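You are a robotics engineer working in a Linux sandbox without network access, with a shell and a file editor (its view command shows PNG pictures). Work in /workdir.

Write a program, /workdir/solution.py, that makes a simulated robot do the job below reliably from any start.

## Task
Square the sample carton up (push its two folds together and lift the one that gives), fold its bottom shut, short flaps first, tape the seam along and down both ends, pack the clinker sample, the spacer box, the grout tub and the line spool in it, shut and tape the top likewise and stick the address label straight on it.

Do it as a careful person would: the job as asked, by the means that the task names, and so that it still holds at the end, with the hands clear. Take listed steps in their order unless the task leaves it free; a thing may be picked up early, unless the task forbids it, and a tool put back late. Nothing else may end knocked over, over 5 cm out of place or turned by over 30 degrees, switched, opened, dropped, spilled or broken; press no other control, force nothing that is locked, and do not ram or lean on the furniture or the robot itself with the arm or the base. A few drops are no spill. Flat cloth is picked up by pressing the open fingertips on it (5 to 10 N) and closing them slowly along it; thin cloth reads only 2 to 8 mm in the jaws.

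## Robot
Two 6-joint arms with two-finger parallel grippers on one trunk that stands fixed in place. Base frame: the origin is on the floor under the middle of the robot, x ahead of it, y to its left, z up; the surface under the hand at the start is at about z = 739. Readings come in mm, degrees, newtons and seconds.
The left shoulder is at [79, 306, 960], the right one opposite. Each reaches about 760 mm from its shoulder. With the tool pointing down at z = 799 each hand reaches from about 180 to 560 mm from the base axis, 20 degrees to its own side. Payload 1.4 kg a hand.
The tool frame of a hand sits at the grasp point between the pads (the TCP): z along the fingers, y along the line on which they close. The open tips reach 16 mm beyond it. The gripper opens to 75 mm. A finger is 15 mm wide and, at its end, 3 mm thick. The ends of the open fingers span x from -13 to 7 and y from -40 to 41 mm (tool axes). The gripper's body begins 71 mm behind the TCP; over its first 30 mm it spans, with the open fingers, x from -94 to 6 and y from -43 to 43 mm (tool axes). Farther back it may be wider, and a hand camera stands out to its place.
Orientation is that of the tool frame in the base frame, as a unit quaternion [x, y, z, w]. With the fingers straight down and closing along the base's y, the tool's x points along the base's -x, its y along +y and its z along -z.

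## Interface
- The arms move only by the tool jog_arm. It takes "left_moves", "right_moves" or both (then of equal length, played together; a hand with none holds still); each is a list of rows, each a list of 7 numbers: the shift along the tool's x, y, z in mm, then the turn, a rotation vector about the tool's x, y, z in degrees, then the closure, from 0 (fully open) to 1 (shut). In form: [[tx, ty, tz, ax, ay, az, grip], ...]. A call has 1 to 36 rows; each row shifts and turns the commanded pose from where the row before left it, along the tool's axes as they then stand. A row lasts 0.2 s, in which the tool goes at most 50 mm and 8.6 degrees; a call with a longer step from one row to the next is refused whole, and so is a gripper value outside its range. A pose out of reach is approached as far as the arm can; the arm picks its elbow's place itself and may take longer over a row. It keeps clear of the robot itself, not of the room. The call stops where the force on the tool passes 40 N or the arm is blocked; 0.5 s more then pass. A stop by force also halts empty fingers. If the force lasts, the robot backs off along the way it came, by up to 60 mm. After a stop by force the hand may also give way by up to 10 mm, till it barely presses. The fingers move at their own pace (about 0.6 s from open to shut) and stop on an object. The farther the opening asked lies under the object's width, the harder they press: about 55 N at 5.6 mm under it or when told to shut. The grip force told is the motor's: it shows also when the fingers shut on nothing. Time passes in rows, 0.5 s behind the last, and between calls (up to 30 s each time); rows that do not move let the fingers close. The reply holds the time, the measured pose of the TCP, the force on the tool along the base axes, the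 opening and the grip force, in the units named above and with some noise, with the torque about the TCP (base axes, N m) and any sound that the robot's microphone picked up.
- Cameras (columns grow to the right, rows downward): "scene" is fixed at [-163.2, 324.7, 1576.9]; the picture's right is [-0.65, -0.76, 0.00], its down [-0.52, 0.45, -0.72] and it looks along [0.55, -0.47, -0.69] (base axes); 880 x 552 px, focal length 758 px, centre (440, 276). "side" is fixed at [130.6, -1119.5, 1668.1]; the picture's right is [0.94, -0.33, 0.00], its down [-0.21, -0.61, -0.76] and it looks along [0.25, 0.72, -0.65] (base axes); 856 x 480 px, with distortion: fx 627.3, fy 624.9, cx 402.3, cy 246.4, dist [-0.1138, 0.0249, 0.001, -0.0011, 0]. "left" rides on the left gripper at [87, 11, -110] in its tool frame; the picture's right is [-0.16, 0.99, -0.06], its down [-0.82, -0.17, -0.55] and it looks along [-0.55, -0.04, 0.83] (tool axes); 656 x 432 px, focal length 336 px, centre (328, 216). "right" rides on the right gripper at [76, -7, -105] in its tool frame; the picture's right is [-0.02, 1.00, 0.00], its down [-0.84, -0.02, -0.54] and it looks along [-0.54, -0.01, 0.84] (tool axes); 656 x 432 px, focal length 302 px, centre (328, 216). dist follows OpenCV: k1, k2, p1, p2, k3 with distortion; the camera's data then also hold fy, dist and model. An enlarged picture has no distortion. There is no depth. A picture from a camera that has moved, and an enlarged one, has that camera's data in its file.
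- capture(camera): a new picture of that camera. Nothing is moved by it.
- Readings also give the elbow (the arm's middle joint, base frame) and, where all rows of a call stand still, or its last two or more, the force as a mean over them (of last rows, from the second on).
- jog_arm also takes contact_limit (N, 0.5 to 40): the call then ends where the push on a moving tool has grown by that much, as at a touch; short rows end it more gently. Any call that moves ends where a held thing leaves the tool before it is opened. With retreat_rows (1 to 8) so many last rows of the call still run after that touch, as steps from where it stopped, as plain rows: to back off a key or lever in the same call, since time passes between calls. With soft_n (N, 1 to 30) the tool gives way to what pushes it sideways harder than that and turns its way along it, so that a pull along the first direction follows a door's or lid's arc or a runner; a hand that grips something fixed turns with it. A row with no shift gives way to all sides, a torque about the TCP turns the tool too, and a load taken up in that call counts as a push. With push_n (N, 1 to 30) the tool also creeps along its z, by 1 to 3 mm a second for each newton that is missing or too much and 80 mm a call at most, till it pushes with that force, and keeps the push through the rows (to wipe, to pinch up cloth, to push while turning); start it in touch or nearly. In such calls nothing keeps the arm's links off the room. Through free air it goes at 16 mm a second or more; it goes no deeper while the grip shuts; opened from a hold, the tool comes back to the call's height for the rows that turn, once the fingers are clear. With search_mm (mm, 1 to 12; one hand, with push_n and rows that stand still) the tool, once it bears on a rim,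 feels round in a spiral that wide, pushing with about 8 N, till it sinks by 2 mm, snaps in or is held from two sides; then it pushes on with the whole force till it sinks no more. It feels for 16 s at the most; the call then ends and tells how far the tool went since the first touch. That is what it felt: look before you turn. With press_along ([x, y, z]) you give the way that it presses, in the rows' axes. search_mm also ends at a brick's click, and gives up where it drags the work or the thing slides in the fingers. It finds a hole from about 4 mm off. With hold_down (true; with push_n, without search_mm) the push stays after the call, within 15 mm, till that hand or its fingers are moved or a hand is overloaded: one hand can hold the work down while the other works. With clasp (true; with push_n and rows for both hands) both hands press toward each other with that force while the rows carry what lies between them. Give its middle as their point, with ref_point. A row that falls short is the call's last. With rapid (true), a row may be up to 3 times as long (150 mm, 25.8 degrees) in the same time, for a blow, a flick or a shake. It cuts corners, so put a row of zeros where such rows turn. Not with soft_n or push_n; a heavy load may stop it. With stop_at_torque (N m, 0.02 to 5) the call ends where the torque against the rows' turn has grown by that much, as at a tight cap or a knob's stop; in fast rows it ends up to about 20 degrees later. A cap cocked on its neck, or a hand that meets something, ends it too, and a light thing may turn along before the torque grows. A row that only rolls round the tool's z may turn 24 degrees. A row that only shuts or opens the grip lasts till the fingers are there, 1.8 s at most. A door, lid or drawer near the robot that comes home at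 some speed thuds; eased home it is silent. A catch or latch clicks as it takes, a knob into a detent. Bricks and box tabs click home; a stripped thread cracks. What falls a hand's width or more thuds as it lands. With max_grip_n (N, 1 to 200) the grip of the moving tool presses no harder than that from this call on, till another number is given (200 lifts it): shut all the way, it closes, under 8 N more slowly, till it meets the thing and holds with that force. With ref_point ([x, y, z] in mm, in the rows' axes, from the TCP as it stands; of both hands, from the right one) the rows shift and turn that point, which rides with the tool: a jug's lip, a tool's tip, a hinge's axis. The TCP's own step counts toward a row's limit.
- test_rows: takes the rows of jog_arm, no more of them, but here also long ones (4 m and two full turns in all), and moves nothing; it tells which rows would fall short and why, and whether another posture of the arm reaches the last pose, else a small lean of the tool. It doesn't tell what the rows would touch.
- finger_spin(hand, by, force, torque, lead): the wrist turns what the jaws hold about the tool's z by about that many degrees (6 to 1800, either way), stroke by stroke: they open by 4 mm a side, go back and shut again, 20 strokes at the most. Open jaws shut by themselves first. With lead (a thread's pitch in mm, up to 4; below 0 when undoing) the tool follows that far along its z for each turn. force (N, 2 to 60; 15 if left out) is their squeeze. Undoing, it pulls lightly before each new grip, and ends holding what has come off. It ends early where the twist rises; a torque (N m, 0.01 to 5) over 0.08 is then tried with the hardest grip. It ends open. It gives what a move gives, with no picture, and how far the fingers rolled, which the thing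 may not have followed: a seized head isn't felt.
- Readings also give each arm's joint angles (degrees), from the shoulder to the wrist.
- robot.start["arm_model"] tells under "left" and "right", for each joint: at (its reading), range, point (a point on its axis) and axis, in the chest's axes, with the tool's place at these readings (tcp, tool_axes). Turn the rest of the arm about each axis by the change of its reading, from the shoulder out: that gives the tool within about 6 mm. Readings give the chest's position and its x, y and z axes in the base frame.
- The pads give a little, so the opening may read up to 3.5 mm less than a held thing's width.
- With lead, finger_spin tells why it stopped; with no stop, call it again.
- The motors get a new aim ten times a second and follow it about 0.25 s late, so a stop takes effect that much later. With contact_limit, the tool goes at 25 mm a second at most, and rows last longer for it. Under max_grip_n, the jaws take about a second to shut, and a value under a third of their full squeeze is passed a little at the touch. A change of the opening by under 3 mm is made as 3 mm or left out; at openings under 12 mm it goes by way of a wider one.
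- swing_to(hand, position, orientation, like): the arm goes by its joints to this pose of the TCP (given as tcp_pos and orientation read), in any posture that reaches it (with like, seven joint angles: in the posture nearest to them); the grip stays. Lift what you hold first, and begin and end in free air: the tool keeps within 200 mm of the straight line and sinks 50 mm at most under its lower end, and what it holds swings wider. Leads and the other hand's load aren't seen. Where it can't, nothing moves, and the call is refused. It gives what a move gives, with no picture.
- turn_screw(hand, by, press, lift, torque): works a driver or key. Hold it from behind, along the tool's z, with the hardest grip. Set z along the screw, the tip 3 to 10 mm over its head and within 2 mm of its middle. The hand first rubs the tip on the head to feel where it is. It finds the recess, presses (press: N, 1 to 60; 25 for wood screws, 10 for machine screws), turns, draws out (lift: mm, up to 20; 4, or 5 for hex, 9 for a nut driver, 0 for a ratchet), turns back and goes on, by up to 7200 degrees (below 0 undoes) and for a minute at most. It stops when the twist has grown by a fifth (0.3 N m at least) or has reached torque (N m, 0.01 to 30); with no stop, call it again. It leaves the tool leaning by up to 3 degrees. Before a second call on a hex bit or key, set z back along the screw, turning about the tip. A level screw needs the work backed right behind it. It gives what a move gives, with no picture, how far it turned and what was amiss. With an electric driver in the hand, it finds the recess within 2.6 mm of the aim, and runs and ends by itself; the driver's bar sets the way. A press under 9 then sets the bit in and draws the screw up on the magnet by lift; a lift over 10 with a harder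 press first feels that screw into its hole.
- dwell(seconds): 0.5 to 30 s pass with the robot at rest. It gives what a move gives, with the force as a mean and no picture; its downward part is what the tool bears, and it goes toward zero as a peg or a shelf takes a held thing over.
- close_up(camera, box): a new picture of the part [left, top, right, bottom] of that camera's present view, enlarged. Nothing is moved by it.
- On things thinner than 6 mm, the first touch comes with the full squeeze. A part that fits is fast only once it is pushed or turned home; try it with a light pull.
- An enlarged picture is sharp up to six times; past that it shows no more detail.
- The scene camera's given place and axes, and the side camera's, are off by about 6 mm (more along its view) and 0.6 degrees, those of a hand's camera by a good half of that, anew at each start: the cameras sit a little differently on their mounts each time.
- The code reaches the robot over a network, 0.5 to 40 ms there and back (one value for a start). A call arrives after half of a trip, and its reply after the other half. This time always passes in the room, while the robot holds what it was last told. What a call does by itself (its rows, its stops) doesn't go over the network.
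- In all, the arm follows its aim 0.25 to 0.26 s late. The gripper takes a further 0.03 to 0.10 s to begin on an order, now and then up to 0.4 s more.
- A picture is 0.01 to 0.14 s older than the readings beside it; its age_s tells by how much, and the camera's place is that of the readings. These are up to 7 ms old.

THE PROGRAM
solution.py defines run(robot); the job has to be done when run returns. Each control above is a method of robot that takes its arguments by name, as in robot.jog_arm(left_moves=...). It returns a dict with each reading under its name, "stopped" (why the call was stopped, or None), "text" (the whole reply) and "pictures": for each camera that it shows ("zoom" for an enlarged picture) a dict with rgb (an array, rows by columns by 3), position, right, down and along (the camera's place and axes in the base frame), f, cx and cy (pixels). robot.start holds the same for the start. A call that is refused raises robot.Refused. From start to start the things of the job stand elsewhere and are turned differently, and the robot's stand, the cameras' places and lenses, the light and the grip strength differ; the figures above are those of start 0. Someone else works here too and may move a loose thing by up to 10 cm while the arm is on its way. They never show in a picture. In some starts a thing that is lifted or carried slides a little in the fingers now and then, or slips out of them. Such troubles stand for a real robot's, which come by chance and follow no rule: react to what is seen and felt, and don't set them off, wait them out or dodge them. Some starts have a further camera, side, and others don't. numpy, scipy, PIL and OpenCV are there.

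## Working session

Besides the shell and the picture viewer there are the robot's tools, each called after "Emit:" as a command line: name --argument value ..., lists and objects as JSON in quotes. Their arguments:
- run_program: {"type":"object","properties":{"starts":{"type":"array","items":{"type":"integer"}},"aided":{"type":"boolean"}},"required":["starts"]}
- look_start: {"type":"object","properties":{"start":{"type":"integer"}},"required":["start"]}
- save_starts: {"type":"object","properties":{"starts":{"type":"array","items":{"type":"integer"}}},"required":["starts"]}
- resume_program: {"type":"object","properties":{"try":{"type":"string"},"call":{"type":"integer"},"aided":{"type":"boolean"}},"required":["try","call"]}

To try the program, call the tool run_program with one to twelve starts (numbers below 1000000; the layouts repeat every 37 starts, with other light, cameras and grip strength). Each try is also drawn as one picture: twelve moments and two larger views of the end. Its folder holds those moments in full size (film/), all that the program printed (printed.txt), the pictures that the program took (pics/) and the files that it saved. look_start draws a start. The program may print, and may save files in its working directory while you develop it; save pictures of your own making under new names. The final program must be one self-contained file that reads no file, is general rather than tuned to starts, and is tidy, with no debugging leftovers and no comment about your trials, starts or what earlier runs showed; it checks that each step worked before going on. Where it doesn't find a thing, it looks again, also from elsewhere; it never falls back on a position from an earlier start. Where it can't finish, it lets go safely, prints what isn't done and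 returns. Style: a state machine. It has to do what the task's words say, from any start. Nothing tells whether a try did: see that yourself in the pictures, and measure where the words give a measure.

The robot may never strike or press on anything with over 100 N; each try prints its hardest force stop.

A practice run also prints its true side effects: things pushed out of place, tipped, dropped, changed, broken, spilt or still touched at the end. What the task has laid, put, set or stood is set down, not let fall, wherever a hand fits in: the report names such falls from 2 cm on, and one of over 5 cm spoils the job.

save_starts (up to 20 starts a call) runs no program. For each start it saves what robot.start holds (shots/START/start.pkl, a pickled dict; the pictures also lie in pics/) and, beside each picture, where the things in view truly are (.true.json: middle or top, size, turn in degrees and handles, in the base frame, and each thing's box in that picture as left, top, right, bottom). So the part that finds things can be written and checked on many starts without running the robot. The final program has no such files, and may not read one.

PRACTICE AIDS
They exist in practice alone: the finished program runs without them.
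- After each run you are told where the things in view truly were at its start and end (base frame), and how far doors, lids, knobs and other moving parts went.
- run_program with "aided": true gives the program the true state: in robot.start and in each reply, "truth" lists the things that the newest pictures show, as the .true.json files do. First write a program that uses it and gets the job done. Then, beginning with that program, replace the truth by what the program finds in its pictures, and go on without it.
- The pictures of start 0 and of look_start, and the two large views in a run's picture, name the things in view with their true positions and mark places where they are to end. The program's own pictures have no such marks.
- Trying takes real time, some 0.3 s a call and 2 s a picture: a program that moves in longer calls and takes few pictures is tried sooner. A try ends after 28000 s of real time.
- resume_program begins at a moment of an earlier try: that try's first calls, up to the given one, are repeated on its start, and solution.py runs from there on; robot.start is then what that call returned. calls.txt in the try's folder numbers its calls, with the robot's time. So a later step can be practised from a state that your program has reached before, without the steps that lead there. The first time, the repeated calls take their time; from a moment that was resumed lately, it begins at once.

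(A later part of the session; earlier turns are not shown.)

```bash
cd /workdir && cat src/g_things.py src/h_poses.py
```

```text
# ---------------------------------------------------------------- the things

def placed(x, y, yaw, z=0.0):
    return pose((x, y, z), rot(yaw * Z))


def cuboid(colour, x, y, yaw, length, width, height):
    return [Block(placed(x, y, yaw, height / 2), (length, width, height), colour)]


def drum(colour, core, share, x, y, yaw, diameter, height):
    """A cylinder whose top shows a smaller circle."""
    return [Block(placed(x, y, yaw, height / 2), (diameter, height), colour),
            Block(placed(x, y, yaw, height - 1), (share * diameter, 2), core)]


HANDLE, ROLLER = vec(-128, -28, 0), vec(106, -59, 0)


def tape_gun(x, y, yaw):
    """The gun on its side, by the middle of its roll; x points from the handle toward the head."""
    frame = placed(x, y, yaw, 29)
    return [Block(frame, (108, 48), "orange"), Block(frame, (75, 50), "red"),
            Block(frame @ pose(HANDLE), (120, 19, 30), "red"), Block(frame @ pose(ROLLER), (24, 52), "dark")]


def feeder(x, y, yaw):
    """The label feeder, by the middle of its label; x points from the label's free end into the feeder."""
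    return [Block(placed(x, y, yaw, 75), (115, 77, 1), "white"),
            Block(placed(x, y, yaw, 37) @ pose(30 * X), (109, 118, 74), "dark")]


def bench_edge(x, y, yaw):
    return [Block(placed(x, y, yaw), (1, 900, 1))]


class Carton:
    """The carton's shape. Its frame sits in the middle of the tube: z to the end in work, y to the left wall.

    Flaps are listed left, right, front, back; 0 degrees is in line with the wall and 90 is shut.
    """

    def __init__(self, x, y, yaw, lying, sealed, corner=90.0, flaps=(0, 0, 0, 0)):
        self.place, self.lying, self.sealed, self.corner, self.flaps = vec(x, y, yaw), lying, sealed, corner, vec(*flaps)
        self.across = vec(sin(corner), -cos(corner), 0)
        if lying:
            self.frame = placed(x, y, yaw, 4) @ pose(axes=rot(-90 * Y)) @ pose(80 * self.across)
        else:
            self.frame = placed(x, y, yaw, 54.5 if sealed else 130.5)

    def wall(self, k):
        """The frame in the middle of a wall: x outward, z as the carton's."""
        side = vec(-self.across[1], self.across[0], 0)
        middle, outward = ((110 * Y, side), (-110 * Y, -side), (-80 * self.across, -X), (80 * self.across, X))[k]
        return self.frame @ pose(middle + 2 * outward, axes_zx(Z, outward))

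    def blocks(self):
        """Walls and flaps, without the shut flaps that it stands on."""
        out = []
        for k, angle in enumerate(self.flaps):
            wall, (length, hinge) = self.wall(k), (160, 46.5) if k < 2 else (220, 50.5)
            out.append(Block(wall, (4, length, 2 * hinge)))
            for way, turn in ((1, angle), (-1, 90 * self.sealed))[:1 if self.sealed and not self.lying else 2]:
                flap = wall @ pose((-2, 0, way * hinge), rot(-way * turn * Y)) @ pose((2, 0, way * 40))
                out.append(Block(flap, (4, length - 6, 80)))
        return out


def flat_carton(x, y, yaw):
    return Carton(x, y, yaw, True, False, 2).blocks()


Kind = collections.namedtuple("Kind", "shape sizes yaws")
HALF_TURN = range(0, 180, 10)
KINDS = {
    "sample carton": Kind(flat_carton, (), range(-60, 61, 2)),
    "label feeder": Kind(feeder, (), range(-48, 49, 6)),
    "tape gun": Kind(tape_gun, (), range(-120, 121, 3)),
    "spare roll": Kind(functools.partial(drum, "orange", None, 0.74), (103, 49), [0]),
    "crayon pack": Kind(functools.partial(cuboid, "yellow"), (151, 60, 22), HALF_TURN),
    "grout tub": Kind(functools.partial(drum, "blue", "blue", 0.82), (54, 38), [0]),
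    "line spool": Kind(functools.partial(drum, None, "orange", 0.8), (52, 37), [0]),
    "spacer box": Kind(functools.partial(cuboid, "green"), (80, 48, 35), HALF_TURN),
    "clinker sample": Kind(functools.partial(cuboid, "brick"), (115, 52, 25), HALF_TURN),
}


# ---------------------------------------------------------------- hand poses

TIP = vec(-3, 0, 16)
TOP, END = 54.5, 114.0


def touching(hand, point, axes, force=(0, 0, 0), spot=TIP):
    """The aim that puts a spot of the hand on a point and exerts a force there."""
    tool = pose(point - axes[:3, :3] @ spot, axes)
    return hand.pushing(tool, point, np.asarray(force, float)) if any(force) else as_aim(tool)


def on(hand, frame, point, axes, down=0.0, spot=TIP):
    """The same with the point and the axes given in a frame, pressing downward."""
    return touching(hand, apply(frame, point), frame[:3, :3] @ axes, -down * Z, spot)


def short_flap(hand, box, way, pitch, angle, tilt, reach=52, width=0, down=0):
    """Fingers on a short flap (way: 1 left, -1 right); when open, the outer finger alone is on it."""
    point = apply(pose((0, 112 * way, 46.5), rot(angle * way * X)), (-3, 2 * way * (width > 0), reach))
    return on(hand, box, point, rot(tilt * way * X) @ pointing(0, pitch), down, TIP + way * width / 2 * Y)


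def long_flap(hand, box, way, pitch, angle, out=0, down=0):
    """Fingers on the left corner of a long flap (way: 1 back, -1 front), or drawn out from there."""
    axes = pointing(-90, pitch)
    return on(hand, box @ pose((82 * way, 0, 50.5), rot(-angle * way * Y)), vec(0, 76, 53) - out * axes[:, 2], axes, down)


def iron(hand, box, lean, y, height, down=0):
    """The fingers' slanted backs flat across both short flaps."""
    axes = rot(-max(lean, lean - 11 + 0.16 * height - 0.17 * y) * Y) @ pointing(90, 33, 180)
    return on(hand, box, (-8, y, 50.5 + height), axes, down, vec(-53, 0, -22))


def right_fork(hand, box, lean, x, height, down=0):
    axes = rot(-(lean + 0.3 * max(0, height - 20)) * Y) @ pointing(90, -5, 180)
    return on(hand, box, (x, -72, TOP + height), axes, down)


def left_fork(hand, box, pitch, y, height, down=0):
    return on(hand, box, (0, y, TOP + height), pointing(-90, pitch), down, vec(7, 0, 16))


def working_grip(tilt):
    """The tool's pose in the gun's frame for taping, with the camera over the roll."""
    return pose((-86, HANDLE[1], -1), pointing(0, tilt, 180))


def gun_balls():
    """The gun as balls in its own frame."""
    return np.vstack([[(27 * cos(a), 27 * sin(a), 0, 29) for a in range(0, 360, 45)],
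                      string_of_balls(HANDLE - 48 * X, HANDLE + 48 * X, 14, 5),
                      string_of_balls(ROLLER - 16 * Z, ROLLER + 16 * Z, 12, 3), [(72, -36, 0, 22)]])


def rolling(hand, box, grip, y, z, lean, push=(0, 0)):
    """The gun with its roller at (0, y, z) of the carton, its handle leaning toward +y, pushing along y and z."""
    gun = box @ pose((0, y, z), rot(-lean * X) @ axes_zx(-X, -Z)) @ pose(-ROLLER)
    return hand.pushing(gun @ grip, apply(gun, ROLLER), box[:3, 1:3] @ push)


def clasp(hand, box, x, z, lean, out=0, force=0):
    """Open jaws astride an edge of the carton, the outer finger's inner face on the end wall."""
    way = 1 if hand.side == "left" else -1
    axes = rot(-lean * Y) @ pointing(-90 * way, 27, -90 * way)
    spot = TIP + 37.5 * way * np.sign(axes[1, 1]) * Y
    return touching(hand, apply(box, (x, way * (END + out), z)), box[:3, :3] @ axes, force * (0.12 * Z - way * box[:3, 1]), spot)


Stage = collections.namedtuple("Stage", "force lift corner slid")
SQUARING = [Stage(*numbers) for numbers in (
    (0, 0, 2, 0), (10, 0, 2, 0), (17, 6, 2, 0), (24, 13, 5, 0), (30, 18, 8, 0), (20, 28, 10, 0), (10, 36, 12, 0), (5, 45, 14, 0),
    (0, 0, 30, 0), (0, 0, 45, 0), (0, 0, 58, 0), (0, 0, 70, 0), (0, 0, 80, 1), (0, 0, 92, 1), (0, 0, 104, 1),
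    (0, 0, 85, 1), (0, 0, 65, 1), (0, 0, 48, 1))]


def fingertip(hand, frame, point, axes, force=(0, 0, 0)):
    """The lower corner of the shut fingers' end on a point; all is given in a frame."""
    spot = TIP - np.clip(100 * axes[2, 0], -10, 10) * X
    return touching(hand, apply(frame, point), frame[:3, :3] @ axes, frame[:3, :3] @ force, spot)


def fold_stop(hand, folds, slide, aside, swing, pitch, roll):
    """The left fingertips' way down to the bench at the left fold (x = -114 of a frame), through the stages and off."""
    first, x = pointing(swing, pitch, roll), -120 - 7 * sin(swing)
    path = [fingertip(hand, folds, (x - 4, aside, up), first) for up in (80, 15, -2)]
    for force, _, _, slid in SQUARING:
        axes = rot(-slid * max(0, 46 - atan2(first[0, 2], -first[2, 2])) * Y) @ first
        down = (2.5 + force / 5) * (1 - slid)
        path.append(fingertip(hand, folds, (x + slid * slide, aside, 3 * slid), axes, (force, 0, -down)))
    return path + [fingertip(hand, folds, (x + slide - 10, aside, 80), axes)]


def fold_push(hand, folds, slide, aside, back, lean, pitch, roll):
    """The same for the right fingertips, which press on the right fold (x = 270) while rising, and lead it over."""
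    def at(x, z, corner=0, force=0):
        return fingertip(hand, folds, (x, aside, z), pointing(0, lean - min(25, back * corner), roll) @ rot(pitch * Y), -force * X)

    path = [at(278, up) for up in (80, 15, 1)] + [at(261, 1)]
    for force, lift, corner, slid in SQUARING[1:]:
        if force:
            path.append(at(264 - max(0, lift - 20) / 3, lift + 1, 0, force))
        else:
            path.append(at(110 + slid * slide + 160 * cos(corner), 160 * sin(corner) - 16, corner))
    return path + [at(130 + slide + 160 * cos(48), 175)]


def on_flap(carton_frame, across, way, y, aside, roll, droop=0, out=0):
    """The tool's pose on a long flap (way: 1 back, -1 front) that is in line with its wall."""
    return carton_frame @ pose(way * (80 * across + 2 * X) + vec(0, y, 110 + out), rot(droop * Y) @ pointing(-90, aside, roll))


def raising(lying, upright, y, aside, roll, droop, lean):
    """The way of a hand that takes a lying carton by its upper flap, rolls it upright and leaves it.

    The fingers start drooping against the flap and end leaning outward; the flap bends to suit.
    """
    first, last = (on_flap(carton.frame, carton.across, 1, y, aside, roll, -lean) for carton in (lying, upright))
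    path = [on_flap(lying.frame, lying.across, 1, y, aside, roll, droop, 50 - droop / 2)]
    for angle in range(0, 91, 10):
        frame = blend(lying.frame, upright.frame, angle / 90)
        tool = on_flap(frame, lying.across, 1, y, aside, roll, max(0, droop - angle) + min(0, 90 - angle - lean))
        height = first[2, 3] * cos(angle) + last[2, 3] * sin(angle) + 4 * (0 < angle < 90)
        path.append(pose((*blend(first, last, angle / 90)[:2, 3], height), tool))
    return path + [on_flap(upright.frame, upright.across, 1, y, aside, roll, -lean - 8, 52)]


def shearing(carton, place, way, y, aside, roll, lean):
    """The way of a hand on a long flap while the tube is brought to a place, sheared beyond square and back."""
    tubes = [carton] * 2 + [Carton(*place, False, False, corner) for corner in (max(70, carton.corner), 90, 105, 120, 138, 120, 105, 88, 88)]
    path = [on_flap(tube.frame, tube.across, way, y, aside, roll, -lean, 3) for tube in tubes]
    for k in (0, -1):
        path[k] = on_flap(tubes[k].frame, tubes[k].across, way, y + aside / 3, aside, roll, -lean - 14 * cos(1.5 * aside), 50)
    return path
```

```bash
cd /workdir && cat src/i_scene.py src/j_porter.py exp/job.py
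```

```text
# ---------------------------------------------------------------- the scene

CARTON, GUN, FEEDER = "sample carton", "tape gun", "label feeder"
LINE_OF_SIGHT = unit((-0.3, 0, 0.95))


class Scene:
    """Where the things are, as last seen, and the ways to look at them."""

    def __init__(self, rig):
        self.rig, self.places, self.carton, self.edge = rig, {}, None, None

    def note(self, name, place):
        self.places[name] = vec(*place)
        self.rig.things[name] = KINDS[name].shape(*place)
        if name == CARTON:
            self.carton = Carton(*place, True, False, 2)

    def note_carton(self, carton):
        self.carton, self.rig.things[CARTON] = carton, carton.blocks()

    def survey(self):
        """Look over the bench from many sides, calibrate on these views and find the bench in them."""
        rig, views, postures = self.rig, [], []
        rig.things = {"unseen": [Block(pose((600, 0, -39)), (900, 2000, 340)), Block(pose((820, 0, 111)), (400, 2000, 500))]}
        rig.right.travel(rig.right.chain.forward(vec(*SURVEY["right"][-1])), 0)
        for hand in rig.hands:
            for joints in SURVEY[hand.side]:
                hand.travel(hand.chain.forward(vec(*joints)), 0)
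                hand.move(hand.aim)
                views.append(rig.see(hand.side))
                postures.append([rig.left.joints, rig.right.joints])
        for y in (130, -200, -530):
            views += rig.close_ups(vec(480, y, 0), 270)
        calibrate(rig, views, postures + postures[-1:] * (len(views) - len(postures)))
        self.edge = placed(*scan(bench_edge, (), np.arange(-14, 14, 0.5), views,
                                 lambda grid: (abs(grid[..., 1] + 200) < 3) & (grid[..., 0] < 430))[0])
        self.note_bench()
        return views

    def note_bench(self):
        """The bench counts as a little lower than it is; a slanted wall stands for all that is at its back."""
        backdrop = self.edge @ pose((400, 0, 0), rot(35 * Y)) @ pose((100, 0, 150))
        self.rig.things = {"bench": [Block(self.edge @ pose((400, 0, -60)), (800, 2000, 100))],
                           "backdrop": [Block(backdrop, (200, 2000, 400))]}

    def clear_of(self, points, *but):
        """How far each point is from the nearest known thing on the bench."""
        blocks = self.rig.obstacles("bench", "backdrop", *but)
        return np.min([np.full(points.shape[:-1], 999.0), *(block.distance(points) for block in blocks)], axis=0)

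    def find(self, name, views, radius=math.inf):
        """Look for a thing in these views within a radius of its last place; tell whether it was found."""
        kind, last = KINDS[name], self.places.get(name)
        sizes = kind.sizes if last is None else last[3:]
        spread = [4, 4, 0.7 * np.ptp(kind.yaws[:2]), *(0.06 * (last is None) * size for size in sizes)]
        others = self.rig.obstacles("bench", "backdrop", name)

        def allowed(grid):
            coarse = self.clear_of(grid[::4, ::4] + 15 * Z, name) > 5
            near = True if last is None else np.linalg.norm(grid[..., :2] - last[:2], axis=-1) < radius
            return cv2.resize(np.uint8(coarse), grid.shape[1::-1]) * near * (apply(inverse(self.edge), grid)[..., 0] > 0)

        best, top = None, 0.0
        for guess in scan(kind.shape, sizes, kind.yaws, views, allowed):
            middle = vec(*guess[:2], 20)
            nearest = sorted((view for view in views if view.shows(middle[None])[0]), key=lambda view: view.scale(middle))
            place, quality = fit(kind.shape, [*guess, *sizes], spread, nearest[:6], others)
            if quality > top:
                best, top = place, quality
        self.quality = top
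        if top > 0.35:
            self.note(name, best)
        return top > 0.35

    def viewpoint(self, hand, point, distance, turn=0):
        """A free pose from which the hand's camera looks at a point."""
        bearing = heading(point - apply(hand.chain.base, hand.chain.foot)) + turn
        poses = (pose(point, pointing(bearing + aside, pitch)) @ pose(-hand.camera[:3, 3] - far * distance * LINE_OF_SIGHT)
                 for far in (1, 1.3, 0.85) for aside in (0, -25, 25, -50, 50) for pitch in (15, 30, 0, 45))
        return choose(poses, lambda tool: min(hand.margin([tool]), ball_clearance(hand.body_at(tool), hand.other.body())),
                      "look at the work", enough=30, least=10)

    def look(self, hand, point, distance=330, turn=0):
        hand.travel(self.viewpoint(hand, point, distance, turn))
        hand.move(hand.aim)
        return self.rig.see(hand.side)

    def locate(self, name, hand):
        """Find a thing again, first from where the hand is and then from elsewhere; tell how far it has moved."""
        last = self.places[name]
        middle = vec(*last[:2], 20)
        views = [self.rig.see(hand.side), *self.rig.close_ups(middle, 250)]
        for turn, radius in ((0, 130), (35, 160), (-35, 250), (None, math.inf)):
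            if self.find(name, views, radius):
                return norm(self.places[name][:2] - last[:2])
            if turn is not None:
                views.append(self.look(hand, middle, 380, turn))
        raise Trouble(f"the {name} is not to be seen")

    def track(self, shift=5.0, turn=2.0, corner=0.0, flaps=0.0):
        """Correct the carton's state by new pictures from where the hands are; the numbers tell how unsure it is."""
        rig, old = self.rig, self.carton
        views = [*(rig.see(side) for side in SIDES), *rig.close_ups(old.frame[:3, 3], 260)]
        others = rig.obstacles("bench", "backdrop", CARTON)
        guess, spread = vec(*old.place, old.corner, *old.flaps), vec(shift, shift, turn, corner, *np.broadcast_to(flaps, 4))

        def carton_at(x, y, yaw, angle, *angles):
            return Carton(x, y, yaw, old.lying, old.sealed, angle, angles)

        state, self.quality = fit(lambda *state: carton_at(*state).blocks(), guess, spread, views, others)
        self.note_carton(carton_at(*state))
        self.views = views
        return self.carton


# ---------------------------------------------------------------- carrying things

Handling = collections.namedtuple("Handling", "width squeeze weight centre balls grips turns")
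Transfer = collections.namedtuple("Transfer", "hand grip take put goal margin")
LOADS = {"grout tub": (12, 0.8), "line spool": (15, 0.5), "spacer box": (10, 0.5), "clinker sample": (30, 2.5)}
REST = {"left": pose((260, 400, 210), pointing(20)), "right": pose((210, -490, 210), pointing(-50))}


def outline(blocks):
    """Small balls along the edges of blocks."""
    points = np.vstack([apply(block.frame, edge_marks(block, 14)[0] * block.half) for block in blocks])
    return np.column_stack([points, np.ones(len(points))])


def handling(name, place):
    """How a thing is held; its centre, its balls and the grips (tool poses) are given from under its middle."""
    if name == GUN:
        level = pose(29 * Z)
        grips = [working_grip(0), *(pose((x, HANDLE[1], -1), pointing(0, tilt)) for x, tilt in ((-92, 30), (-86, 45), (-106, 15)))]
        return Handling(21, 200, 4.5, vec(-14, -10, 29), carried(level, gun_balls()), [level @ grip for grip in grips], (0,))
    width, height = place[-2:]
    round_thing = len(place) == 5
    tilts = (0, 15, -15, 25, -25, 35, -35, 45, 55) if round_thing else (0, 10, -10, 20, -20, 30, 45)
    grips = [pose((0, 0, max(height - 9, 22) + abs(tilt) / 9), pointing(0, tilt)) for tilt in tilts]
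    return Handling(width, *LOADS[name], height / 2 * Z, outline(KINDS[name].shape(0, 0, 0, *place[3:])[:1]), grips,
                    range(0, 360, 15 if round_thing else 180))


class Porter:
    """Takes loose things up and sets them down."""

    def __init__(self, rig, scene):
        self.rig, self.scene = rig, scene

    def stance(self, hand, name, grip, places, floor=0.0, lift=70.0, loose=10.0, enough=14.0):
        """The best tool pose for holding a thing by a grip at one of several places, that place, and its margin."""
        how, blocks = handling(name, self.scene.places[name]), self.rig.obstacles("backdrop", name)

        def tools():
            for lean, place, turn in itertools.product((0, 8, -8, 16, -16, 24, -24), places, how.turns):
                yield placed(*place[:2], place[2] + turn, floor) @ about(grip[:3, 3], lean * X) @ grip, place, lean

        def score(option):
            tool, _, lean = option
            margin = hand.margin([shifted(tool, up * Z) for up in (0, lift / 4, lift)], blocks, how.width + loose)
            return min(margin, enough + 4) - abs(lean) / 4

        (tool, place, _), margin = best_of(tools(), score, enough)
        return tool, place, margin

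    def plan(self, name, hands, goals, floor=0.0, lift=70.0, enough=14.0):
        """The best way for one of the hands to bring a thing to one of the goals (x, y, yaw)."""
        place = self.scene.places[name]

        def transfers():
            for hand, grip in itertools.product(hands, handling(name, place).grips):
                take, _, first = self.stance(hand, name, grip, [place], loose=18, enough=enough)
                put, goal, second = self.stance(hand, name, grip, goals, floor, lift, enough=enough) if first > -3 else (None, None, first)
                yield Transfer(hand, grip, take, put, goal, min(first, second))

        return best_of(transfers(), lambda transfer: transfer.margin, enough)[0]

    def approach(self, name, planner):
        """Bring a hand over a thing, look again, and plan anew for as long as the thing turns out to lie elsewhere."""
        for _ in range(4):
            transfer, before = planner(), self.scene.places[name]
            if transfer.margin < -3:
                raise Trouble(f"no hand can get at the {name}")
            hand = transfer.hand
            hand.travel(shifted(transfer.take, 70 * Z), 75)
            hand.settle()
            if self.scene.locate(name, hand) < 6 and gap(hand.tool, transfer.take)[0] < 80:
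                now = self.scene.places[name]
                turn = wrap(now[2] - before[2], 180) if len(KINDS[name].yaws) > 1 else 0
                return transfer._replace(take=placed(*now[:2], turn) @ inverse(placed(*before[:2], 0)) @ transfer.take)
        raise Trouble(f"the {name} does not stay in its place")

    def take(self, name, hand, grip, tool):
        how = handling(name, self.scene.places[name])
        hand.jaws = min(75, how.width + 18)
        hand.move(shifted(tool, 45 * Z), step=8)
        hand.settle()
        hand.move(tool, step=10)
        hand.settle()
        hand.grip(0, how.squeeze, hold=3)
        if abs(hand.width - how.width) > 7:
            hand.grip(min(75, how.width + 18))
            hand.move(shifted(tool, 70 * Z), step=15)
            raise Trouble(f"the {hand.side} hand did not get the {name}")
        del self.rig.things[name]
        hand.carry(carried(inverse(grip), how.balls), how.weight, apply(inverse(grip), how.centre))
        hand.move(shifted(tool, 70 * Z), step=12)

    def put(self, name, hand, tool, goal, floor=0.0, lift=70.0):
        place = self.scene.places[name]
        load = carried(tool, hand.load)
        tool = shifted(tool, (floor - 1 - (load[:, 2] - load[:, 3]).min()) * Z)
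        hand.travel(shifted(tool, lift * Z), step=25)
        hand.settle()
        hand.move(shifted(tool, 12 * Z), step=15)
        hand.settle()
        hand.move(tool, step=5, hold=1)
        hand.carry()
        hand.move(tool, step=5)
        hand.grip(hand.width + 11, hold=2)
        self.scene.note(name, (*goal, *place[3:]))
        hand.move(shifted(tool, lift * Z), step=15)

    def bring(self, name, hands, goals, floor=0.0, lift=70.0, enough=14.0):
        def planner():
            transfer = self.plan(name, hands, goals, floor, lift, enough)
            transfer.hand.other.travel(REST[transfer.hand.other.side])
            return transfer

        hand, grip, take, put, goal, _ = self.approach(name, planner)
        self.take(name, hand, grip, take)
        self.put(name, hand, put, goal, floor, lift)
        return hand

    def free_places(self, name, places, keep_out):
        """Those of the places (x, y, yaw) where a thing lies on the bench, clear of other things and of some balls."""
        sizes, others = self.scene.places[name][3:], self.rig.obstacles("bench", "backdrop", name)
        balls = handling(name, self.scene.places[name]).balls
        for place in places:
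            there = carried(placed(*place), balls)
            inward = apply(inverse(self.scene.edge), there[:, :3])[:, 0]
            if inward.min() > 10 and inward.max() < 350 and block_clearance(there, others) > 22 \
                    and block_clearance(keep_out, KINDS[name].shape(*place, *sizes)) > 12:
                yield place

# ---- dev logging
STOP=None; GAUGE=[np.eye(4)]; LAST={}; NPIC=[0]
def oracle(T):
    P={k[14:]:v for k,v in T.items() if k.startswith('sample carton ')}
    th=[P[k]['now'] if k!='back wall' else 180-P[k]['now'] for k in P if k.endswith('wall')]
    th=th[0] if th else LAST.get('th',90); LAST['th']=th
    d=vec(sin(th),-cos(th),0); n=vec(cos(th),sin(th),0)
    W={'left':(110*Y+2*n,-n),'right':(-110*Y-2*n,n),'front':(-80*d-2*X,X),'back':(80*d+2*X,-X)}
    m,w=[],[]
    if 'sample carton' in T: m+=[W['front'][0]]; w+=[T['sample carton']['centre']]
    for k,v in P.items():
        k=k.split()
        if k[0]=='inside': continue
        c,inw=W[k[0]]
        if k[1]=='wall': m+=[c,c+60*Z]; w+=[v['centre'],np.array(v['centre'])+60*np.array(v['axis'])]
        else:
            e=Z if k[1]=='bottom' else -Z; pv=c+e*(46.5 if k[0] in SIDES else 50.5); f=v['now']
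            m+=[pv,pv+40*(e*cos(f)+inw*sin(f)),pv+60*np.cross(e,inw)]; w+=[v['pivot'],v['centre'],np.array(v['pivot'])+60*np.array(v['axis'])]
    if len(m)<3: return None,th,{}
    m,w=np.array(m),np.array(w,float); A=Rotation.align_vectors(w-w.mean(0),m-m.mean(0))[0].as_matrix()
    return GAUGE[0]@pose(w.mean(0)-A@m.mean(0),A),th,{k[:-5]:v['now'] for k,v in P.items() if k.endswith('flap')}
def true_place(n):
    t=TRUTH[{'tape gun':'red tape gun','spare roll':'spare tape roll','label feeder':'address label'}.get(n,n)]; p=vec(*t['centre']); yaw=t['yaw']
    if n=='tape gun': p=np.array(t['handles'][0])+rot(yaw*Z)@vec(128,24,0)
    if n in('sample carton','label feeder'): yaw+=90
    return vec(*apply(GAUGE[0],p)[:2],yaw+heading(GAUGE[0][:3,0]))
def fresh(job):
    for k in [k for k in TRUTH if k.startswith('sample carton')]: del TRUTH[k]
def true_carton(job):
    B,th,F=oracle(TRUTH)
    if B is None: return None,'unseen'
    c=job.scene.carton; names=[w+' bottom' for w in ('left','right','front','back')]
    if c.sealed: B=B@pose(axes=rot(180*Y)); names=[w+' top' for w in ('left','right','back','front')]
    D=inverse(c.frame)@B
    return B,f"d{I(D[:3,3])}{I(turn_of(D))} W{th:.0f} F "+' '.join('%.0f'%F[n] if n in F else '?' for n in names)
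def probe(job,tag,pic=False):
    if OFFLINE or not TRUTH: return
    rig=job.rig; fresh(job); v=rig.close_ups(job.scene.carton.frame[:3,3],230) if pic else rig.see('scene'); B,s=true_carton(job)
    if pic: shot(tag,[cv2.resize(w.rgb,(400,400*w.rgb.shape[0]//w.rgb.shape[1])) for w in v][:1])
    c=job.scene.carton.frame if B is None else B
    H=[f"{h.side[0].upper()}{I(apply(inverse(c)@h.tool,TIP))}f{I(h.force@c[:3,:3])}w{h.width:.1f}" for h in rig.hands if norm(h.tool[:3,3]-c[:3,3])<290]
    print(' ',rig.robot._n,tag,s,*H,rig.heard[LAST.get('h',0):]); LAST['h']=len(rig.heard)
def shot(tag,ims):
    NPIC[0]+=1; sheet(ims,'p%02d_%s.png'%(NPIC[0],tag),len(ims))
def wrap_method(cls,name):
    def deco(f):
        old=getattr(cls,name); new=functools.wraps(old)(lambda *a,**k:f(old,*a,**k)); setattr(cls,name,new)
    return deco
@wrap_method(Scene,'track')
def _(old,self,*a,**k):
    fresh(JOB); c=old(self,*a,**k)
    print(' ',self.rig.robot._n,'track',I(c.place),'W%.0f'%c.corner,I(c.flaps),'q%.2f'%self.quality,'| true',true_carton(JOB)[1] if TRUTH else '')
    shot('track',[overlay(v,c.blocks(),260) for v in self.views]); save('p%02d'%NPIC[0],dict(views=self.views,carton=c,truth=dict(TRUTH),gauge=GAUGE[0],things=self.rig.things))
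    return c
@wrap_method(Scene,'find')
def _(old,self,name,views,*a):
    first=name not in self.places; ok=old(self,name,views,*a)
    if not first or not ok:
        e=self.places[name][:3]-true_place(name) if TRUTH and ok else np.zeros(3); e[2]=wrap(e[2],180)*(len(KINDS[name].yaws)>1)
        print(' ',self.rig.robot._n,'find',name,I(self.places.get(name,[])[:3]),'q%.2f'%self.quality,'err',I(e))
        if not ok or norm(e)>5: NPIC[0]+=1; save('f%02d'%NPIC[0],dict(views=views,name=name,places=self.places,edge=self.edge,things=self.rig.things,truth=dict(TRUTH),gauge=GAUGE[0]))
    return ok
class Halt(Exception): pass
def staged(name):
    @wrap_method(Job,name)
    def _(old,self):
        if name==STOP or (name+'2'==STOP and self.scene.carton.sealed): raise Halt
        print(self.rig.robot._n,name.upper())
        try: out=old(self)
        except Trouble as t:
            print('  TROUBLE',t); probe(self,'trouble',True); raise
        if name=='survey' and TRUTH:
            N=[n for n in (*LOADS,CARTON,FEEDER,'spare roll') if n in self.scene.places and (n!='spare roll' or 'spare tape roll' in TRUTH)]
            a=np.array([[*true_place(n)[:2],0] for n in N]); b=np.array([[*self.scene.places[n][:2],0] for n in N]); a0,b0=a-a.mean(0),b-b.mean(0)
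            A=rot(atan2(np.cross(a0,b0)[:,2].sum(),(a0*b0).sum())*Z); GAUGE[0]=pose(b.mean(0)-A@a.mean(0)-TRUTH['spacer box']['foot_top_z'][0]*Z,A)
            print('  gauge',I(b.mean(0)-a.mean(0)),'%.1f'%heading(A[:,0]),'resid %.1f'%np.abs(a0@A.T-b0).max(),'W',self.work_place,list(self.rig.fixed))
        return out
for _n in 'survey clear square stand overfold ready_gun fold_short fold_long tape lay_gun tip_over pack label tidy'.split():
    if hasattr(Job,_n): staged(_n)
def run(robot):
    global JOB
    JOB=Job(robot)
    try: JOB.run()
    except Halt: pass
```

```bash
cd /workdir && cat src/b_arm.py src/e_calib.py
```

```text
# ---------------------------------------------------------------- arm model

class Chain:
    """Kinematics of one arm: a turntable, three parallel pitch joints, a wrist yaw and a roll."""

    USED = [0, 1, 3, 4, 5, 6]
    STIFFNESS = vec(78, 75, 75, 9.5, 9.5, 9.5)
    MASS = vec(0, 1.47, 0.98, 0.47, 0.4, 0.7)

    def __init__(self, model, chest):
        self.base = np.eye(4)
        self.at = np.array(model["at"])[self.USED]
        self.range = np.array(model["range"])[self.USED]
        self.point = np.array(model["point"])[self.USED] + chest
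        self.axis = unit(np.array(model["axis"])[self.USED])
        self.tool = pose(np.array(model["tcp"]) + chest,
                         Rotation.from_matrix(np.array(model["tool_axes"]).T).as_matrix())
        upright = vec(0, 0, 90, 90, 90, 0)
        links = self.links(upright)
        self.tool = links[-1] @ self.tool
        self.point = np.array([apply(link, p) for link, p in zip(links, self.point)])
        self.axis = np.array([link[:3, :3] @ a for link, a in zip(links, self.axis)])
        self.at = upright
        self.foot = self.point[0]
        wrist = vec(self.point[5][0], self.foot[1], self.point[4][2])
        self.wrist_in_tool = apply(inverse(self.tool), wrist)
        self.wrist_drop = self.point[3][2] - wrist[2]
        upper, fore = self.point[2] - self.point[1], self.point[3] - self.point[2]
        self.upper, self.fore = norm(upper), norm(fore)
        self.fore_lean = atan2(fore[0], fore[2])
        self.sense = np.sign([self.axis[0][2], self.axis[4][0], self.axis[5][2]])
        self.centre = np.array([self.foot, self.point[1] + upper / 2, self.point[2] + fore / 2,
                                wrist + vec(30, 0, 15), wrist, apply(self.tool, (-36, 0, -95))])

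    def links(self, joints):
        """The motion of each link from the reference posture, for one posture or a stack of them."""
        change = np.radians(np.asarray(joints) - self.at)
        out, total = [], self.base
        for k, (point, axis) in enumerate(zip(self.point, self.axis)):
            twist = np.zeros((4, 4))
            twist[:3, :3] = [[0, -axis[2], axis[1]], [axis[2], 0, -axis[0]], [-axis[1], axis[0], 0]]
            twist[:3, 3] = -twist[:3, :3] @ point
            angle = change[..., k, None, None]
            total = total @ (np.eye(4) + np.sin(angle) * twist + (1 - np.cos(angle)) * (twist @ twist))
            out.append(total)
        return out

    def forward(self, joints):
        return self.links(joints)[-1] @ self.tool

    def skeleton(self, joints):
        """The joints' axes, a point on each and the links' centres of mass."""
        links = np.array(self.links(joints))
        turned = [np.einsum("kij,kj->ki", links[:, :3, :3], v) for v in (self.axis, self.point, self.centre)]
        return turned[0], turned[1] + links[:, :3, 3], turned[2] + links[:, :3, 3]

    def droop(self, joints):
        """Degrees by which the arm's own weight turns each joint beyond its reading, through flex and play."""
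        axes, points, centres = self.skeleton(joints)
        outward = np.triu(np.tile(self.MASS, (6, 1)))
        torques = np.cross(outward @ centres - outward.sum(1, keepdims=True) * points, axes)[:, 2] * 0.00981
        return vec(0, 0.05, 0.05, 0.3, 0.3, 0.3) * torques + vec(0, 0, 0, 0.13, 0.13, 0.13) * np.tanh(torques / 0.05)

    def give(self, joints, point, force):
        """Degrees by which the soft joints stay behind their command while a point of the hand exerts a force."""
        axes, points, _ = self.skeleton(joints)
        return np.degrees(np.cross(axes, point - points) @ force / 1000 / self.STIFFNESS)

    def solve(self, tool):
        """Joint angles for a tool pose, and the degrees left to the nearest limit (below 0: out of reach)."""
        tool = inverse(self.base) @ tool
        wrist = apply(tool, self.wrist_in_tool)
        yaw = heading(wrist - self.foot)
        c, s = cos(yaw), sin(yaw)
        m = np.array([[c, s, 0], [-s, c, 0], [0, 0, 1]]) @ tool[:3, :3] @ self.tool[:3, :3].T
        side = math.degrees(math.asin(max(-1.0, min(1.0, -m[1, 2]))))
        pitch, roll = atan2(m[0, 2], m[2, 2]), atan2(m[1, 0], m[1, 1])
        out = math.hypot(*(wrist - self.foot)[:2]) - (self.point[1][0] - self.foot[0]) + self.wrist_drop * sin(pitch)
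        up = wrist[2] - self.point[1][2] + self.wrist_drop * cos(pitch)
        span = math.hypot(out, up)
        beyond = max(0.0, span - self.upper - self.fore)
        bend = (span ** 2 - self.upper ** 2 - self.fore ** 2) / (2 * self.upper * self.fore)
        bend = math.degrees(math.acos(max(-1.0, min(1.0, bend))))
        shoulder = atan2(out, up) - atan2(self.fore * sin(bend), self.upper + self.fore * cos(bend))
        elbow = bend - self.fore_lean
        joints = self.at + vec(yaw * self.sense[0], shoulder, elbow, pitch - shoulder - elbow,
                               side * self.sense[1], roll * self.sense[2])
        spare = min((joints - self.range[:, 0]).min(), (self.range[:, 1] - joints).min(), bend - 12 - beyond)
        return joints, float(spare)

    def balls(self, joints, hand):
        """The hand's balls (given in the tool frame), the wrist and the arm as balls in the base frame."""
        links = self.links(joints)
        motor = apply(self.tool, self.wrist_in_tool) + 60 * X
        parts = [(links[5] @ self.tool, hand),
                 (links[3], string_of_balls(motor, self.point[3], 33, 3)),
                 (links[2], string_of_balls(self.point[3], self.point[2], 33, 8)),
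                 (links[1], string_of_balls(self.point[2], (self.point[1] + self.point[2]) / 2, 45, 3))]
        return np.concatenate([carried(link, balls) for link, balls in parts], axis=-2)


def string_of_balls(start, end, radius, count):
    return np.array([(*p, radius) for p in np.linspace(start, end, count)])


def carried(frame, balls):
    """Balls (x, y, z, radius) moved by a pose or by each of a stack of poses."""
    centres = balls[:, :3] @ np.swapaxes(frame[..., :3, :3], -1, -2) + frame[..., None, :3, 3]
    return np.concatenate([centres, np.broadcast_to(balls[:, 3:], (*centres.shape[:-1], 1))], axis=-1)


@functools.lru_cache(maxsize=None)
def hand_balls(width):
    """Motor, palm and fingers as balls in the tool frame."""
    balls = [(-44, 0, z, 31) for z in (-115, -145, -175)]
    balls += [(x, y, -78, 14) for x in (-80, -44, -8) for y in (-36, 0, 36)]
    for way in (-1, 1):
        for back in (0, 0.25, 0.5, 0.75, 1):
            radius = 2 + 10 * back
            balls += [(x, way * (width / 2 + radius), 14 - 68 * back, radius)
                      for x in np.linspace(-11 - 71 * back, 7 - radius, 2 + int(2 * back))]
    return np.array(balls, float)


class Block:
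    """A box, or a cylinder along its frame's z."""

    def __init__(self, frame, size, colour=None):
        """The size of a box has three numbers, that of a cylinder two."""
        self.frame, self.colour = frame, colour
        self.half = vec(size[0], size[-2], size[-1]) / 2
        self.rounding = self.half[0] if len(size) == 2 else 0.0

    def distance(self, points):
        out = np.abs((points - self.frame[:3, 3]) @ self.frame[:3, :3]) - self.half
        x, y, z = out[..., 0] + self.rounding, out[..., 1] + self.rounding, out[..., 2]
        side = np.hypot(np.maximum(x, 0), np.maximum(y, 0)) + np.minimum(np.maximum(x, y), 0) - self.rounding
        return np.hypot(np.maximum(side, 0), np.maximum(z, 0)) + np.minimum(np.maximum(side, z), 0)

    def hides(self, points, eye):
        """Which of the points it hides from the eye."""
        back = inverse(self.frame)
        eye, half = apply(back, eye), self.half - 0.4
        way = apply(back, points) - eye + 1e-9
        enter, leave = np.sort([(-half - eye) / way, (half - eye) / way], axis=0)
        if self.rounding:
            square, middle = (way[:, :2] ** 2).sum(1), -way[:, :2] @ eye[:2]
            chord = np.sqrt(np.maximum(middle ** 2 - square * (eye[:2] @ eye[:2] - half[0] ** 2), 0))
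            enter[:, :2], leave[:, :2] = ((middle - chord) / square)[:, None], ((middle + chord) / square)[:, None]
        return np.maximum(enter.max(1), 0) < np.minimum(leave.min(1), 1)


def trunk(base):
    return [Block(base @ pose((-40, 0, 430)), (400, 1200, 860)),
            *(Block(base @ pose((62, y, 900)), (150, 230)) for y in (-300, 300))]


def block_clearance(balls, blocks):
    return np.min([(block.distance(balls[..., :3]) - balls[..., 3]).min(axis=-1) for block in blocks], axis=0)


def ball_clearance(balls, others):
    a, b = balls[..., :3], others[:, :3]
    square = (a ** 2).sum(-1)[..., None] + (b ** 2).sum(-1) - 2 * a @ b.T
    return (np.sqrt(np.maximum(square, 0)) - balls[..., 3:] - others[:, 3]).min(axis=(-1, -2))


def route(chain, start, goal, clearance, margin=30.0):
    """Postures of a free way between two postures, by up to two stations; None where none is found."""
    lever = vec(7, 7, 6, 4, 3, 2)
    ends = clearance(np.array([start, goal])) - 2

    def length(a, b):
        return np.linalg.norm((a - b) * lever, axis=-1)

    def leg(a, b):
        return np.linspace(a, b, int(length(a, b) / 20) + 2)[1:]

    def free(postures):
        near = [room + 0.15 * length(postures, end) for room, end in zip(ends, (start, goal))]
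        return clearance(postures) >= np.minimum(margin, np.minimum(*near))

    if free(leg(start, goal)).all():
        return leg(start, goal)
    random = np.random.default_rng(0)
    low, high = chain.range[:, 0] + 5, chain.range[:, 1] - 5
    low[2] = 28
    for count in (150, 700):
        stations = start + np.clip(random.uniform(-0.5, 1.5, (count, 1)), 0, 1) * (goal - start)
        stations += (random.normal(0, 20, (count, 6)) - vec(0, 12, 0, 0, 0, 0)) * random.uniform(0.2, 1.5, (count, 1))
        stations = np.clip(stations, low, high)
        stations = stations[free(stations)]
        first = [s for s in stations if free(leg(start, s)).all()]
        last = [s for s in stations if free(leg(s, goal)).all()]
        pairs = sorted(itertools.product(first, last), key=lambda p: length(start, p[0]) + length(*p) + length(p[1], goal))
        for a, b in pairs[:60] + pairs[60::max(1, len(pairs) // 400)]:
            if free(leg(a, b)).all():
                return np.vstack([leg(start, a), leg(a, b), leg(b, goal)])
    return None


# ---------------------------------------------------------------- calibration

SURVEY = {"left": [(-4, 30, 67, 75, 83, -70), (19, 40, 51, 75, 85, -101), (63, 26, 106, 10, 130, -108),
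                   (77, -5, 134, 27, 132, -89), (81, 26, 97, 67, 138, -99), (34, 40, 51, 75, 89, 12),
                   (46, 33, 62, 71, 76, 89), (3, -6, 147, -5, 65, 108), (-32, -16, 141, 56, 38, 68),
                   (-46, -14, 144, 47, 43, 101)],
          "right": [(37, 36, 61, 72, 96, 62), (60, 30, 97, 76, 131, -49), (76, -20, 144, 32, 133, -95),
                    (54, -6, 134, 61, 138, -79), (-3, 23, 72, 76, 96, -67), (-28, 38, 53, 79, 99, -23),
                    (-54, 26, 69, 78, 72, 101), (-4, -14, 149, 6, 66, 90), (-46, -6, 145, 3, 53, 106),
                    (-46, -17, 143, 28, 69, 109)]}


def features(view):
    """Marks in the view as seen from straight above: their places on the bench, their rays and their descriptors."""
    grid = bench_grid(0, 1.4)
    usable = view.shows(grid) & (view.scale(grid) < 2.6)
    grey = cv2.cvtColor(view.colours(grid), cv2.COLOR_RGB2GRAY)
    sift = cv2.SIFT_create(contrastThreshold=0.008)
    found = sorted(sift.detect(grey, cv2.erode(usable.astype(np.uint8), np.ones((9, 9)))), key=lambda k: -k.response)
    marks = list({k.pt: cv2.KeyPoint(*k.pt, k.size, 0, k.response, k.octave) for k in found if k.size < 16}.values())[:1500]
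    if not marks:
        return np.zeros((0, 3)), np.zeros((0, 3)), np.zeros((0, 128))
    marks, descriptors = sift.compute(grey, marks)
    places = grid[0, 0] + 1.4 * np.array([(k.pt[1] - 0.25, k.pt[0] - 0.25, 0) for k in marks])
    return places, unit(apply(inverse(view.frame), places)), np.sqrt(descriptors / (descriptors.sum(1, keepdims=True) + 1))


def matches(views):
    """Marks that two views share: the views' numbers and the two rays."""
    marks = [features(view) for view in views]
    pairs, rays = [], []
    for (i, a), (j, b) in itertools.combinations(enumerate(marks), 2):
        if min(len(a[0]), len(b[0])) < 10:
            continue
        likeness = a[2] @ b[2].T * (spatial.distance.cdist(a[0], b[0]) < 110)
        rows, best = np.arange(len(likeness)), likeness.argmax(1)
        mutual, first = likeness.argmax(0)[best] == rows, likeness[rows, best]
        likeness[rows, best] = 0
        good = np.flatnonzero(mutual & (first > 0.88) & (1 - first < 0.55 * (1 - likeness.max(1))))
        if len(good) >= 10:
            good = good[np.linspace(0, len(good) - 1, min(50, len(good))).astype(int)]
            pairs += [(i, j)] * len(good)
            rays += list(zip(a[1][good], b[1][best[good]]))
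    if len(pairs) < 200:
        raise Trouble("the pictures share too few marks to calibrate the arms")
    return np.array(pairs), np.array(rays)


def crossings(frames, rays):
    """For pairs of camera poses and rays: the angle by which the rays miss each other, and where they meet."""
    a, b = np.einsum("nkij,nkj->kni", frames[..., :3, :3], rays)
    base = frames[:, 1, :3, 3] - frames[:, 0, :3, 3]
    base_a, base_b, across = np.cross(base, a), np.cross(base, b), np.cross(a, b)
    miss = np.degrees((base_a * b).sum(1) / np.sqrt((base_a ** 2 + base_b ** 2).sum(1) + 1))
    return miss, frames[:, 0, :3, 3] + a * ((base_b * across).sum(1) / ((across ** 2).sum(1) + 1e-9))[:, None]


def slip(six, point=(0, 0, 0)):
    """The motion by a shift (three numbers) and a turn (three more) about a point."""
    return shifted(about(point, six[3:]), six[:3])


def adjust(frames_of, spread, pairs, rays):
    """The parameters, each within about its spread, whose camera poses make the rays meet best."""
    x = np.zeros(len(spread))
    back = np.linalg.inv(frames_of(x))
    moved = np.array([back @ frames_of(1e-3 * step) for step in np.diag(spread)])
    effect = np.dstack([moved[..., :3, 3], np.degrees(moved[..., [2, 0, 1], [1, 2, 0]])]).reshape(len(x), -1).T / 1e-3
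    cells = np.repeat(np.arange(len(pairs)), 12), (6 * pairs[..., None] + np.arange(6)).ravel()
    for tolerance in (4, 2, 1, 0.5, 0.3, 0.15, 0.1, 0.08, 0.08, 0.08):
        frames = frames_of(x * spread)[pairs]
        miss = crossings(frames, rays)[0]
        slopes = [crossings(frames @ [slip(e[:6]), slip(e[6:])], rays)[0] - miss for e in 1e-3 * np.eye(12)]
        weights = 0.5 / (tolerance + miss ** 2 / tolerance)
        system = sparse.csr_matrix(((slopes * weights / 1e-3).T.ravel(), cells), (len(pairs), len(effect)))
        x -= np.linalg.solve(effect.T @ (system.T @ system @ effect) + np.eye(len(x)),
                             effect.T @ (system.T @ (weights * miss)) + x)
    return x * spread


def levelling(points):
    """The motion that lays the bench's top, on which most of the points lie, at z = 0."""
    points = points[np.abs(points[:, 2] - BENCH_HEIGHT) < 40]
    cell = np.unique(points[:, :2] // 30, axis=0, return_inverse=True)[1].ravel()
    spots = np.array([np.median(points[cell == k], axis=0) for k in np.flatnonzero(np.bincount(cell) >= 3)])
    middle = np.median(spots, axis=0)
    terms, rise, plane = np.c_[(spots - middle)[:, :2], np.ones(len(spots))], (spots - middle)[:, 2], np.zeros(3)
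    for tolerance in (8, 6, 4, 3, 2, 1.5, 1, 1):
        above = rise - terms @ plane
        weights = 1 / (1 + (above / tolerance / np.where(above > 0, 1, max(1, tolerance / 2))) ** 2)
        plane = np.linalg.lstsq(terms * weights[:, None], rise * weights, rcond=None)[0]
    return shifted(about(middle, np.degrees([-plane[1], plane[0], 0])), -(middle[2] + plane[2]) * Z)


def calibrate(rig, views, postures):
    """Find the joints' offsets, the true seats of arms and cameras and the bench's top from the views' shared marks."""
    pairs, rays = matches(views)
    own = [[k for k, view in enumerate(views) if view.camera == camera] for camera in (*SIDES, *rig.fixed)]
    told = np.array([view.told for view in views])
    read = [np.array([postures[k][n] for k in own[n]]) for n in range(2)]
    bent = [joints + [hand.model.droop(q) for q in joints] for hand, joints in zip(rig.hands, read)]
    seats = [np.linalg.inv(hand.model.forward(joints)) @ told[part] for hand, joints, part in zip(rig.hands, read, own)]

    def unpack(x):
        rows = iter(x.reshape(-1, 6))
        arms = [(slip(next(rows), hand.model.foot), next(rows), slip(next(rows), hand.camera[:3, 3])) for hand in rig.hands]
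        return arms, [slip(next(rows), view.told[:3, 3]) for view in rig.fixed.values()], [slip(row) for row in rows]

    def frames_of(x):
        arms, fixed, play = unpack(x)
        out = told.copy()
        for n, (foot, offset, mount) in enumerate(arms):
            out[own[n]] = foot @ rig.hands[n].model.forward(bent[n] + offset) @ mount @ seats[n]
        for part, error in zip(own[2:], fixed):
            out[part] = error @ told[part]
        return out @ play

    errors = [(3, 0.5), (2, 2), (3, 0.35)] * 2 + [(8, 0.6)] * len(rig.fixed)
    errors += [(0.5, 0.1) if view.camera in SIDES else (0.05, 0.01) for view in views]
    best = adjust(frames_of, np.repeat(errors, 3), pairs, rays)
    frames = frames_of(best)
    miss, points = crossings(frames[pairs], rays)
    if np.median(np.abs(miss)) > 0.15:
        raise Trouble("the pictures do not agree with each other")
    level = levelling(points[np.abs(miss) < 0.1])
    arms, fixed, _ = unpack(best)
    for hand, (foot, offset, mount) in zip(rig.hands, arms):
        hand.chain.base, hand.chain.at, hand.mount = level @ foot, hand.model.at - offset, mount
        hand.aim = as_aim(hand.tool)
    for view, error in zip(rig.fixed.values(), fixed):
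        view.frame = level @ error @ view.told
    for view, frame, posture in zip(views, frames, postures):
        view.place(level @ frame, [hand.chain.balls(joints, hand.shape()) for hand, joints in zip(rig.hands, posture)])
```

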